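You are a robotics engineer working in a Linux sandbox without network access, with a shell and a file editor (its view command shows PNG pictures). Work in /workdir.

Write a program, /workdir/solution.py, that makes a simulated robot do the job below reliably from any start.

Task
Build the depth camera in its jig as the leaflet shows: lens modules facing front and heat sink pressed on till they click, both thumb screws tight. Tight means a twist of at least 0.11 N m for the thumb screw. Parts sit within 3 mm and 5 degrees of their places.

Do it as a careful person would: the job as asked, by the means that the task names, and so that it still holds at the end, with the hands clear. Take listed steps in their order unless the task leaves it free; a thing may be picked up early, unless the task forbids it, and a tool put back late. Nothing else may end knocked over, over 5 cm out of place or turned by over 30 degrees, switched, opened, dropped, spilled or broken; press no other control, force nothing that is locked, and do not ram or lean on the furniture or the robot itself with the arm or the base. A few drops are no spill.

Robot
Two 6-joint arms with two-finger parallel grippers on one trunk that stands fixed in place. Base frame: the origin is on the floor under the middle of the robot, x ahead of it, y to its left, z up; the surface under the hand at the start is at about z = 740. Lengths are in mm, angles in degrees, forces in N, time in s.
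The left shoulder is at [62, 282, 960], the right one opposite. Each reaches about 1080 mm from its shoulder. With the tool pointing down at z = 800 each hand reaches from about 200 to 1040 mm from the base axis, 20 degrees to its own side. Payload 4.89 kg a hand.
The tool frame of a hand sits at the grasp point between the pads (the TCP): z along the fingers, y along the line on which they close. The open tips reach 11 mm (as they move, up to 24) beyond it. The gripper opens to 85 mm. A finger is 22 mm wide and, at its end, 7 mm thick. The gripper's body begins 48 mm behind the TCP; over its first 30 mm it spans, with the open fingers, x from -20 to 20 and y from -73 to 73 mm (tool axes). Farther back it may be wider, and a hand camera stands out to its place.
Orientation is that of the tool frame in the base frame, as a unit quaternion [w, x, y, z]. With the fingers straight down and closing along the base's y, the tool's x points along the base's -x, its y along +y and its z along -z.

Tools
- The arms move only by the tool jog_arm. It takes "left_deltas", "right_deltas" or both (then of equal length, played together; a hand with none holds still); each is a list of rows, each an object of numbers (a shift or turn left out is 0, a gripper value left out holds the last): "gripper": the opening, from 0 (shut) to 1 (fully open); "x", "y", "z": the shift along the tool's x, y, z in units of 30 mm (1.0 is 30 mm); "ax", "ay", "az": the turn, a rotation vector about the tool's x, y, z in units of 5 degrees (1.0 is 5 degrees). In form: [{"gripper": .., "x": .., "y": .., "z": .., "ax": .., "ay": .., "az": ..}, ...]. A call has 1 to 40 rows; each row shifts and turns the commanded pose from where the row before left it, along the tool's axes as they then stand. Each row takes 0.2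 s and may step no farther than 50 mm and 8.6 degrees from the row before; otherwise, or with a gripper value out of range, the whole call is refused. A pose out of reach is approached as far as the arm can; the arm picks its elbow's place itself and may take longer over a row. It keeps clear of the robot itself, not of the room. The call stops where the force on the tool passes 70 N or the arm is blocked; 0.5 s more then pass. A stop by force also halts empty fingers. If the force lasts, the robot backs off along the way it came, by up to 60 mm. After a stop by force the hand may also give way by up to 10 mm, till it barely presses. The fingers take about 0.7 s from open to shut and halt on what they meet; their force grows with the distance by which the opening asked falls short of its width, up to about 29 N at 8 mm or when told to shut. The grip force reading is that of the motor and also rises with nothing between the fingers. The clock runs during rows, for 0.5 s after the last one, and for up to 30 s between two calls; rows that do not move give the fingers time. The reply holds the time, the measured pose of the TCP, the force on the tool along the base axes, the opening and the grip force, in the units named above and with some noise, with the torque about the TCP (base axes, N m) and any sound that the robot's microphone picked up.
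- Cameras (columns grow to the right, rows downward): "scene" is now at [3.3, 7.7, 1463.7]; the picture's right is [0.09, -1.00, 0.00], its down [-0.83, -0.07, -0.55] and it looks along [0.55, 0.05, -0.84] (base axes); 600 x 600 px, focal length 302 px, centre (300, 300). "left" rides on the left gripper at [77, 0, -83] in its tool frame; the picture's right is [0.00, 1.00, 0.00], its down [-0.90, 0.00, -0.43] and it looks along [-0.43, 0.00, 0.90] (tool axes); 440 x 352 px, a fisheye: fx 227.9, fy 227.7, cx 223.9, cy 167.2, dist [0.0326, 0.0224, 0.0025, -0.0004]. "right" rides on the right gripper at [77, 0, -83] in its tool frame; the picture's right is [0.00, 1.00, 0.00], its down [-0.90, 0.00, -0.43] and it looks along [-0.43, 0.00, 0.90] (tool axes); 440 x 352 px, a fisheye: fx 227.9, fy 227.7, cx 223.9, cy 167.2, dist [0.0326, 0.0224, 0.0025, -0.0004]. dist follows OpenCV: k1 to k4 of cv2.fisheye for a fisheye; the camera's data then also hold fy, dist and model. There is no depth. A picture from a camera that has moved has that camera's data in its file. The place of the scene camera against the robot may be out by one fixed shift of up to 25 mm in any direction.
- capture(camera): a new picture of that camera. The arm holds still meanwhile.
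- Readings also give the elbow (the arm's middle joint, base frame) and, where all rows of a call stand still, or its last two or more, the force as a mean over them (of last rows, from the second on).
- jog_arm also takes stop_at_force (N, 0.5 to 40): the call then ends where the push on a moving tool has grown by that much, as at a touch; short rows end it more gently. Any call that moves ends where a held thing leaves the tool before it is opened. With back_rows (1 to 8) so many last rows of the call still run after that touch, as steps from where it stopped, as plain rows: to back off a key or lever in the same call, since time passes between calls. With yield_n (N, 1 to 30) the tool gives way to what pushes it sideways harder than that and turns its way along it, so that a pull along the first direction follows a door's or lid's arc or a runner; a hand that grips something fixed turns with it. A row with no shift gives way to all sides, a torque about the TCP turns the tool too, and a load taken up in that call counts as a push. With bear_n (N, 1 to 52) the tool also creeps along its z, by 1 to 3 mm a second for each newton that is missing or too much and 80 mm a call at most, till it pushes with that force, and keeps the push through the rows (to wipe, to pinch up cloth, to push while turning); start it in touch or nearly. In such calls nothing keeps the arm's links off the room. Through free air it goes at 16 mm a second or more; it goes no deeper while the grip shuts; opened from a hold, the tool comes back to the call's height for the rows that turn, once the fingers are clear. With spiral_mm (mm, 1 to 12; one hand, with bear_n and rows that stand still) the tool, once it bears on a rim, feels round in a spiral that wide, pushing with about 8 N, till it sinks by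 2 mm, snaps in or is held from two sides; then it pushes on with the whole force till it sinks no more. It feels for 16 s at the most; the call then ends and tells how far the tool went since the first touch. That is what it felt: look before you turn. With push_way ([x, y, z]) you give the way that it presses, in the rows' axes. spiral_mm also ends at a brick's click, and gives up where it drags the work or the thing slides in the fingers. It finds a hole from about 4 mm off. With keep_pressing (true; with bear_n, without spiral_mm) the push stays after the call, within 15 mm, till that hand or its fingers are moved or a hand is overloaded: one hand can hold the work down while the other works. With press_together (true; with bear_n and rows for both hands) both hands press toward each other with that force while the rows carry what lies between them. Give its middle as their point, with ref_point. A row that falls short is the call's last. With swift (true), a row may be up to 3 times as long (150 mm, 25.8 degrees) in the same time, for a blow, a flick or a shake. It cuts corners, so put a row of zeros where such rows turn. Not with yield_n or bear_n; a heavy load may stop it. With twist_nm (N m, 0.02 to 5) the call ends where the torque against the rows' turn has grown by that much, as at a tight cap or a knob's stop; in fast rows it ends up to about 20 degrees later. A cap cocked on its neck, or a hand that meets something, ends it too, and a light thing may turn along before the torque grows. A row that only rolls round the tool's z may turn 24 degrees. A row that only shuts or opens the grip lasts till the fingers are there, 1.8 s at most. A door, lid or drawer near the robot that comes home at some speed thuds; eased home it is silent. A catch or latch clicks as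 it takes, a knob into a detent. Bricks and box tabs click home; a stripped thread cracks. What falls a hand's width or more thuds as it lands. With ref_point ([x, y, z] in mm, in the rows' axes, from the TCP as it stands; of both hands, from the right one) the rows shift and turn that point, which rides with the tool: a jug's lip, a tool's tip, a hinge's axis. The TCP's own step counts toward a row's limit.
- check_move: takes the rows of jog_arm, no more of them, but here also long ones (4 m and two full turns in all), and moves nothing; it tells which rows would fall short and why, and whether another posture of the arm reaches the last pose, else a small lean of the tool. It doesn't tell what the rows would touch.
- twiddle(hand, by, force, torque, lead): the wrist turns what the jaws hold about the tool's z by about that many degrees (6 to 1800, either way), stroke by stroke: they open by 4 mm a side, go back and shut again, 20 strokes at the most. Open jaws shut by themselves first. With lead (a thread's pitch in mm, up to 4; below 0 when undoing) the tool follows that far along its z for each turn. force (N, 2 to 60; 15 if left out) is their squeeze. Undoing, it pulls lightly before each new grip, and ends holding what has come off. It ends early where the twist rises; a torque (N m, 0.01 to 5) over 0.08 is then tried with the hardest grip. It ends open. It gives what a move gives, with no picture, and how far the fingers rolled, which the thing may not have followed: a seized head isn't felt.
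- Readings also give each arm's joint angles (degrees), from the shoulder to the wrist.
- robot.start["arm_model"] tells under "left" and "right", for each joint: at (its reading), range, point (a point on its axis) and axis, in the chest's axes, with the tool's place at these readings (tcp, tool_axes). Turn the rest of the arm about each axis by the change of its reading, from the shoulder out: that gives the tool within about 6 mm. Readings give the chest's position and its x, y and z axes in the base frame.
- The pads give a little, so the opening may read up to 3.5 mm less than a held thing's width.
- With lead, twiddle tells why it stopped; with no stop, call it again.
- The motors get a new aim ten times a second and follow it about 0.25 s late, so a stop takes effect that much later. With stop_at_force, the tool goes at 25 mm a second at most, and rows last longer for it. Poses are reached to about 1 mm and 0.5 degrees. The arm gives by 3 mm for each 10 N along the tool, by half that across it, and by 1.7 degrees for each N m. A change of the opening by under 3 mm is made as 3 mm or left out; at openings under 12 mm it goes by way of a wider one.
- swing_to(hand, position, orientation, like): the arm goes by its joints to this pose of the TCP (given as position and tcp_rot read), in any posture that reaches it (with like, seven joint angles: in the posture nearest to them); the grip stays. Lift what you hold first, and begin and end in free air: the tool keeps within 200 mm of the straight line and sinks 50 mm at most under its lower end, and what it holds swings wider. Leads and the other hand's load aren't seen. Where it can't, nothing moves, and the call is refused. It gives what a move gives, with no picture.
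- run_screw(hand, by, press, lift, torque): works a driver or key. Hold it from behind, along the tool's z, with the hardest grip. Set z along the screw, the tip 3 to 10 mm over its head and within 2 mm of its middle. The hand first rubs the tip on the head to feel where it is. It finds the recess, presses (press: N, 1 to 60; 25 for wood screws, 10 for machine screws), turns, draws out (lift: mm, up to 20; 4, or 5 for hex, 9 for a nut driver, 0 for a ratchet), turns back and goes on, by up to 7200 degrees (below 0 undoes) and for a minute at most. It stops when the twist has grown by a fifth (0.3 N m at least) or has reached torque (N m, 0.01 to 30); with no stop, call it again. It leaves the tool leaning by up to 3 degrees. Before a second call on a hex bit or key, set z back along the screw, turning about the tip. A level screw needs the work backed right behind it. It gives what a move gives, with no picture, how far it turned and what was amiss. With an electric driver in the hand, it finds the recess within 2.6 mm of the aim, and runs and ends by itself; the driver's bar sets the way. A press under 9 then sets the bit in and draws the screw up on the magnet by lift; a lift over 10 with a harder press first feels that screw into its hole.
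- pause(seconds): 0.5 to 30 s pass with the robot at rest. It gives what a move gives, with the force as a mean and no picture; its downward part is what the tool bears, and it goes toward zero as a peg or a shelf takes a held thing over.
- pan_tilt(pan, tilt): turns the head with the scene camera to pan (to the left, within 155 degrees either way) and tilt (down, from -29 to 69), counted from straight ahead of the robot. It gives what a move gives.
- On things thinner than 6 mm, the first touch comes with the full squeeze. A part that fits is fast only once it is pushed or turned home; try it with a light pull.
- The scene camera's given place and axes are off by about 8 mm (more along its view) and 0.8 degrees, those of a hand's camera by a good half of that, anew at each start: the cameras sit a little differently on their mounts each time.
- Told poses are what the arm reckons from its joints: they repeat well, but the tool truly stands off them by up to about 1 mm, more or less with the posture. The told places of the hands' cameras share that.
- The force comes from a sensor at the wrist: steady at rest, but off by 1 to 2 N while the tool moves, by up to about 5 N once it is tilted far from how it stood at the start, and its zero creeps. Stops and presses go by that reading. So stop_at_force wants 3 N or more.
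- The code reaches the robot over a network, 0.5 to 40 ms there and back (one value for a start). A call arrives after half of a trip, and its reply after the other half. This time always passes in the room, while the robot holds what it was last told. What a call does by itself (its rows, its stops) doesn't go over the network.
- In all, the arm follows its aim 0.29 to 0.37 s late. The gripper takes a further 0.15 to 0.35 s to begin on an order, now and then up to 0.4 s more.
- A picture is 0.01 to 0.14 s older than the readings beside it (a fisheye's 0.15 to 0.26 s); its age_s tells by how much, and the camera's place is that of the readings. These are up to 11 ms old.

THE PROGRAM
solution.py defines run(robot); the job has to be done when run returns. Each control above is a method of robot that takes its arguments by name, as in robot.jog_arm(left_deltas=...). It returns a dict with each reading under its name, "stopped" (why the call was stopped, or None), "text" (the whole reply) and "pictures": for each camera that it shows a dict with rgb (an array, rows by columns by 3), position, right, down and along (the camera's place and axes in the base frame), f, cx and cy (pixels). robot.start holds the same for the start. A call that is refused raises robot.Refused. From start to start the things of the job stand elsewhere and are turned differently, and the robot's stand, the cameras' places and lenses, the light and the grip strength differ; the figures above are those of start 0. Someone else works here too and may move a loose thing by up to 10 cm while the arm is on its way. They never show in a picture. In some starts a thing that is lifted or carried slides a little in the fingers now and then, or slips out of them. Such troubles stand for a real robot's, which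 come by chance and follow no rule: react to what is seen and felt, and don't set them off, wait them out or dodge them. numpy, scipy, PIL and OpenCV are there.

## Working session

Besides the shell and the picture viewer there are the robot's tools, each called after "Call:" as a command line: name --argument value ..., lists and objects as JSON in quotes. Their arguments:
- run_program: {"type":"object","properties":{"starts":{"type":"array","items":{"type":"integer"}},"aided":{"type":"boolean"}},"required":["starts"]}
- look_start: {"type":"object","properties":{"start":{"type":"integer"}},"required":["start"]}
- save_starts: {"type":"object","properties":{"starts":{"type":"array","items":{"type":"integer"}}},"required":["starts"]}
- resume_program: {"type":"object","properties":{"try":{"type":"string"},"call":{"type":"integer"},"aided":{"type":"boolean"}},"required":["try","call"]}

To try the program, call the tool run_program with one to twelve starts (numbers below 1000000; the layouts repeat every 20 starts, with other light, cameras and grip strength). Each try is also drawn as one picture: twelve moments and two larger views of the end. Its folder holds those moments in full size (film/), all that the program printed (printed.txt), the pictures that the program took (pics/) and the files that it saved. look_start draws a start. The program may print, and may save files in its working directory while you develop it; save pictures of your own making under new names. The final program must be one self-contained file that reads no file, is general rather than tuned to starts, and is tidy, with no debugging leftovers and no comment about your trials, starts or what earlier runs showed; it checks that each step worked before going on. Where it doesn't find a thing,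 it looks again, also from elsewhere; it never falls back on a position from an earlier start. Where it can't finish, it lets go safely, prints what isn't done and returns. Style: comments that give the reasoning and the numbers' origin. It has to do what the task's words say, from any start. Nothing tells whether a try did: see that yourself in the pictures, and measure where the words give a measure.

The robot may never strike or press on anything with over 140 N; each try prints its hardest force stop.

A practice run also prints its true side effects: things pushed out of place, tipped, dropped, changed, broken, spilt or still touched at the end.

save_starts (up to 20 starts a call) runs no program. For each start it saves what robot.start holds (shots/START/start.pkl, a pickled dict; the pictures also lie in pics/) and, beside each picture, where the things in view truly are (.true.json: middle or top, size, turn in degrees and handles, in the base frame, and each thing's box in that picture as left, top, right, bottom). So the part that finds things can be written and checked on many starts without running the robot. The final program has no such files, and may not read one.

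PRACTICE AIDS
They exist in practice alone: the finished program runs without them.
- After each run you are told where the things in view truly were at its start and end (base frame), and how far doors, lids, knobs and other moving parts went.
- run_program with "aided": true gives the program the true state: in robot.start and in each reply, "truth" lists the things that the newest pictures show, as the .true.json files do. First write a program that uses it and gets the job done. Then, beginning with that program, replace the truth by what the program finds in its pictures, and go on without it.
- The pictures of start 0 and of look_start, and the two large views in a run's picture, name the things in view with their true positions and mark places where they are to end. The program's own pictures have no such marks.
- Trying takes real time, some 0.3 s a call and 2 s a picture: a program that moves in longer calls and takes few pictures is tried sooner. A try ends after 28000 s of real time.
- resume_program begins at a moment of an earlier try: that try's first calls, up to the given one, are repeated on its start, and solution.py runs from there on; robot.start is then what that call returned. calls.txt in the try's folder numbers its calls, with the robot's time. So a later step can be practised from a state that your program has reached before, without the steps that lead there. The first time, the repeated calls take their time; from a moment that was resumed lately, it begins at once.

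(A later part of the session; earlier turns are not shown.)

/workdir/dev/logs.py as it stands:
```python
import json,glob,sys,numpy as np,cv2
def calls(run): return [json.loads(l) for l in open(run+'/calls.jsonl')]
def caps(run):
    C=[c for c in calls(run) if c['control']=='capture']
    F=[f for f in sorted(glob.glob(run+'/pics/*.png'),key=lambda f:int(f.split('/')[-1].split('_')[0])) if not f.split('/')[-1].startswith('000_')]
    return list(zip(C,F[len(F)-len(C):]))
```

```bash
cd /workdir && cat dev/x3.py; cat dev/s4.py; cat dev/c8.sh; cat dev/data.py; ls dev runs
```

```text
def run(robot):
    robot=Resumed(robot); bench=Bench(robot); arm=bench.arms['right']
    arm.call('pause',seconds=.5); P=arm.pose; rim=P[2,3]
    arm.move(shift(z=4)@P,step=2); idle=arm.force; arm.aim=arm.pose
    def show(t):
        tr=[x for x in arm.state.get('truth',[]) if x['name']=='face plate']
        _print(t,'aim',(arm.aim-P)[:3,3].round(2),'pose',(arm.pose-P)[:3,3].round(2),'yaw %.2f'%heading(arm.pose[:3,0]),'F',(arm.force-idle).round(1),arm.state['right_torque'],arm.gap,[(x['centre'],x['tilt'],x['yaw']) for x in tr])
    for start,way in ((-1.5,1),(1.8,-1),(-1.5,1)):
        arm.move(shift(x=start,z=3)@P,step=2); show('above')
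        arm.play(arm.route([shift(x=start,z=-1.5)@P],.7)+[shift(x=start,z=-1.5)@P]*2); show('pressed')
        for k in range(1,8):
            g=shift(x=start+way*.5*k,z=-1.5)@P
            arm.play([g]*3); show('step')
        arm.move(shift(z=5)@arm.aim,step=2)
exec(open('/workdir/dev/data.py').read())
np.set_printoptions(suppress=True,linewidth=200)
P={p.name:p for p in parts_in_order(None)}
D=pickle.load(open('dev/S3.pkl','rb'))
def mkview(d):
    v=View.__new__(View); v.__dict__.update(d); a=FakeArm('left'); a.__dict__.update(d['arm']); v.arm=a; v.hand=hand_shape(round(v.gap,1)); return v
if len(sys.argv)>1:
  for e in D:
    v=mkview(e['view']); p=P[e['part']]; H=e['H']; about=v.tool@shift(z=20)
    g=unit((e['g0']+e['g1'])*(1,0,1))
    R=[fit(p.shape,v.tool@shift(*s*g)@H,[v],[.4,.3,.4,.3,1.,.3],(2,1.5,1.2),about=about) for s in (0,1.5,3,4.5,6,7.5,9)]
    sh=np.array([r[1] for r in R]); k=sh.argmax(); c=p.shape.centre
    est=apply(inv(v.tool)@R[k][0],c)-apply(H,c)
    if np.abs(e['d']).max()>1.6 or k>0 and sh[k]-sh[0]>.03: print(e['run'],e['call'],p.name[:10],'true',e['d'].round(1),'g',e['g0'][0].round(2),e['g1'][0].round(2),'sh',(sh*100).round().astype(int),'est',est.round(1),'paint',[round(float(paint_share(p.shape,R[j][0],[v])),2) for j in (0,k)])
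export OMP_NUM_THREADS=1 OPENBLAS_NUM_THREADS=1; cd /workdir; (python3 dev/c8.py 'range(0,10)' $1 > /tmp/a.txt 2>&1 & python3 dev/c8.py 'range(10,20)' $1 > /tmp/b.txt 2>&1; wait); cat /tmp/a.txt /tmp/b.txt > /tmp/c.txt; python3 - <<'EOF2'
import re,numpy as np,collections
D=collections.defaultdict(list)
for l in open('/tmp/c.txt'):
    m=re.match(r'(\d+) (.{12}) d \[(.*)\] yaw (\S+) tilt (\S+)/(\S+) z (\S+) sure (\S+) (\S+)s',l)
    if not m: print(l); continue
    k=m[2].strip(); k='lens' if 'lens' in k else k; d=[float(x) for x in m[3].split()]; yaw=float(m[4]); 
    if k in('heat sink',): yaw=(yaw+90)%180-90
    if 'thumb' in k: yaw=0
    row=d+[yaw,float(m[5])-float(m[6]),float(m[8]),float(m[9])]; D[k].append(row)
    if abs(row[3])>2.5 or abs(row[4])>2.5 or row[5]<.45 or np.hypot(*d[:2])>2.5: print(l.strip())
for k,v in D.items(): v=np.array(v); print(k,len(v),np.median(v,0).round(2),(1.5*np.median(abs(v-np.median(v,0)),0)).round(2))
EOF2
import sys,glob,json,os,pickle,time
sys.path.insert(0,'/workdir/dev')
from logs import *
OFFLINE=True
for _f in sorted(glob.glob('/workdir/src/*.py')): exec(compile(open(_f).read(),_f,'exec'))
def fmt(T): return '%s %s'%(np.round(T[:3,3],2).tolist(),np.round(rotvec(T),2).tolist())
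def note(**d): pass
def tile(ims,cols):
    H=max(i.shape[0] for i in ims);W=max(i.shape[1] for i in ims)
    M=np.zeros((H*((len(ims)+cols-1)//cols),W*cols,3),np.uint8)
    for k,i in enumerate(ims): M[k//cols*H:k//cols*H+i.shape[0],k%cols*W:k%cols*W+i.shape[1]]=i
    return M
class FakeArm:
    def __init__(s,side): s.side=side; s.gap=85; s.mount_error=np.eye(4); s.sign=1 if side=='left' else -1; s.offset=np.zeros(3)
def rundir(s): return [d for d in glob.glob(f'/workdir/runs/0*_start{s}') if d.split('/')[-1][:3] in('009','010','011')][0]
def load(run,mounts=True,logged=False):
    s=None
    if isinstance(run,int): s=run; run=rundir(run)
    arms={k:FakeArm(k) for k in('left','right')}; V=[]
    C=calls(run); st={}
    for n,c in enumerate(C):
        if 'left_tcp_rot' in c: st=c
        c['st']=st; c['n']=n+1
    for c,(_,f) in zip([c for c in C if c['control']=='capture'],caps(run)):
        p=json.load(open(f[:-4]+'.json')); p['rgb']=cv2.imread(f)[...,::-1].copy(); a=arms[c['side']]; a.gap=c['gap']
        if logged: a.mount_error=np.array(c['mount']); a.offset=np.array(c.get('offset',[0,0,0]))
        w,x,y,z=c['st'].get(a.side+'_tcp_rot',[0,0,1,0]); a.pose=pose(np.array(c['st'].get(a.side+'_position',[0,0,0]))+a.offset,Rotation.from_quat([x,y,z,w]).as_matrix())
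        if 'bias' not in c:  # logs made while the told place counted
            a.pose=frame(p['position']+a.offset,p['along'],p['down'])@inv(MOUNT)
        v=View(p,a); v.call=c['n']; v.tag=c['tag'] or ''; v.truth=c.get('truth',[]); v.name=f.split('/')[-1][:-4]; v.stack=c['stack']; v.file=f; V.append(v)
    if mounts and s is not None and os.path.exists('/workdir/dev/mounts.pkl'):
        M=pickle.load(open('/workdir/dev/mounts.pkl','rb'))
        for k in arms: arms[k].mount_error,arms[k].case=M[s,k]
        for k,a in arms.items():
            a.offset=np.array([0,0,750-a.case[2,3]]); a.case=shift(*a.offset)@a.case
            for v in V:
                if v.arm is a: v.tool=shift(*a.offset)@v.tool
    for a in arms.values():
        B=[bench_colour(v.rgb) for v in V if v.arm is a][:5] if s is None else [bench_colour(v.rgb) for v in V if v.arm is a and v.tag in('first','calib')]
        if B: a.white=np.median(B,0)
    return arms,V
def true(V,name):
    return [t for v in V for t in v.truth if t['name']==name]
def overlay(v,shape,T,sc=4,pad=8,reach=1.5,others=(),size=None,dots=True):
    m=Matches(v,shape,T,reach,others); q=v.project(apply(T,m.points))
    if not len(q): return np.zeros((10,10,3),np.uint8)
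    lo=np.maximum(q.min(0).astype(int)-pad,0); hi=q.max(0).astype(int)+pad
    if size: sc=size/max(hi-lo)
    im=cv2.resize((255*(v.rgb[lo[1]:hi[1],lo[0]:hi[0],::-1]/255.)**.7).astype(np.uint8),None,fx=sc,fy=sc,interpolation=cv2.INTER_CUBIC)
    if dots:
        for p,ww in zip(q,m.agreement()): cv2.circle(im,tuple(((p-lo+.5)*sc*16-8).astype(int)),14,(0,255,0) if ww>.3 else (0,0,255),-1,cv2.LINE_AA,4)
    return im[::-1,::-1].copy()
def label(im,t):
    im=np.ascontiguousarray(im); cv2.putText(im,str(t),(2,12),0,.45,(0,0,0),3); cv2.putText(im,str(t),(2,12),0,.45,(0,255,255),1); return im
def crop(v,P,mm,size=220):
    P=np.array(P,float); c=v.project(P[None])[0]; r=mm*228/np.linalg.norm(v.pose[:3,3]-P)
    s=size/(2*r); M=np.array([[-s,0,size/2+s*c[0]],[0,-s,size/2+s*c[1]]])
    return (255*(cv2.warpAffine(v.rgb[...,::-1],M,(size,size),flags=cv2.INTER_CUBIC)/255.)**.8).astype(np.uint8)
dev:
K4.pkl
R8.pkl
S3.pkl
base.py
c1.py
c10.py
c11.py
c12.py
c13.py
c2.py
c3.py
c4.py
c5.py
c6.py
c7.py
c8.py
c8.sh
c9.py
core0.py
data.py
dbg.py
e1.py
e2.py
e3.py
k.py
k1.py
k10.py
k11.py
k12.py
k2.py
k3.py
k4.py
k5.py
k6.py
k7.py
k8.py
k9.py
logs.py
m1.py
m2.py
m3.py
m4.py
m5.py
m6.py
m7.py
mounts.pkl
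pads.pkl
r1.py
r2.py
r3.py
r4.py
s1.py
s2.py
s3.py
s4.py
st.py
t1.py
t2.py
t3.py
t4.py
tl.py
x1.py
x2.py
x3.py

runs:
002_start1
003_start3
004_start19
005_start19
006_start19
007_start19
008_start19
009_start12
009_start13
009_start4
009_start5
010_start0
010_start1
010_start2
010_start3
010_start6
010_start7
010_start8
010_start9
011_start10
011_start11
011_start14
011_start15
011_start16
011_start17
011_start18
011_start19
012_start19
013_start22
013_start23
013_start26
013_start27
014_start22
015_start26
016_start40
016_start41
016_start42
016_start43
016_start44
016_start45
016_start46
016_start47
016_start48
016_start49
016_start50
016_start51
017_start46
```

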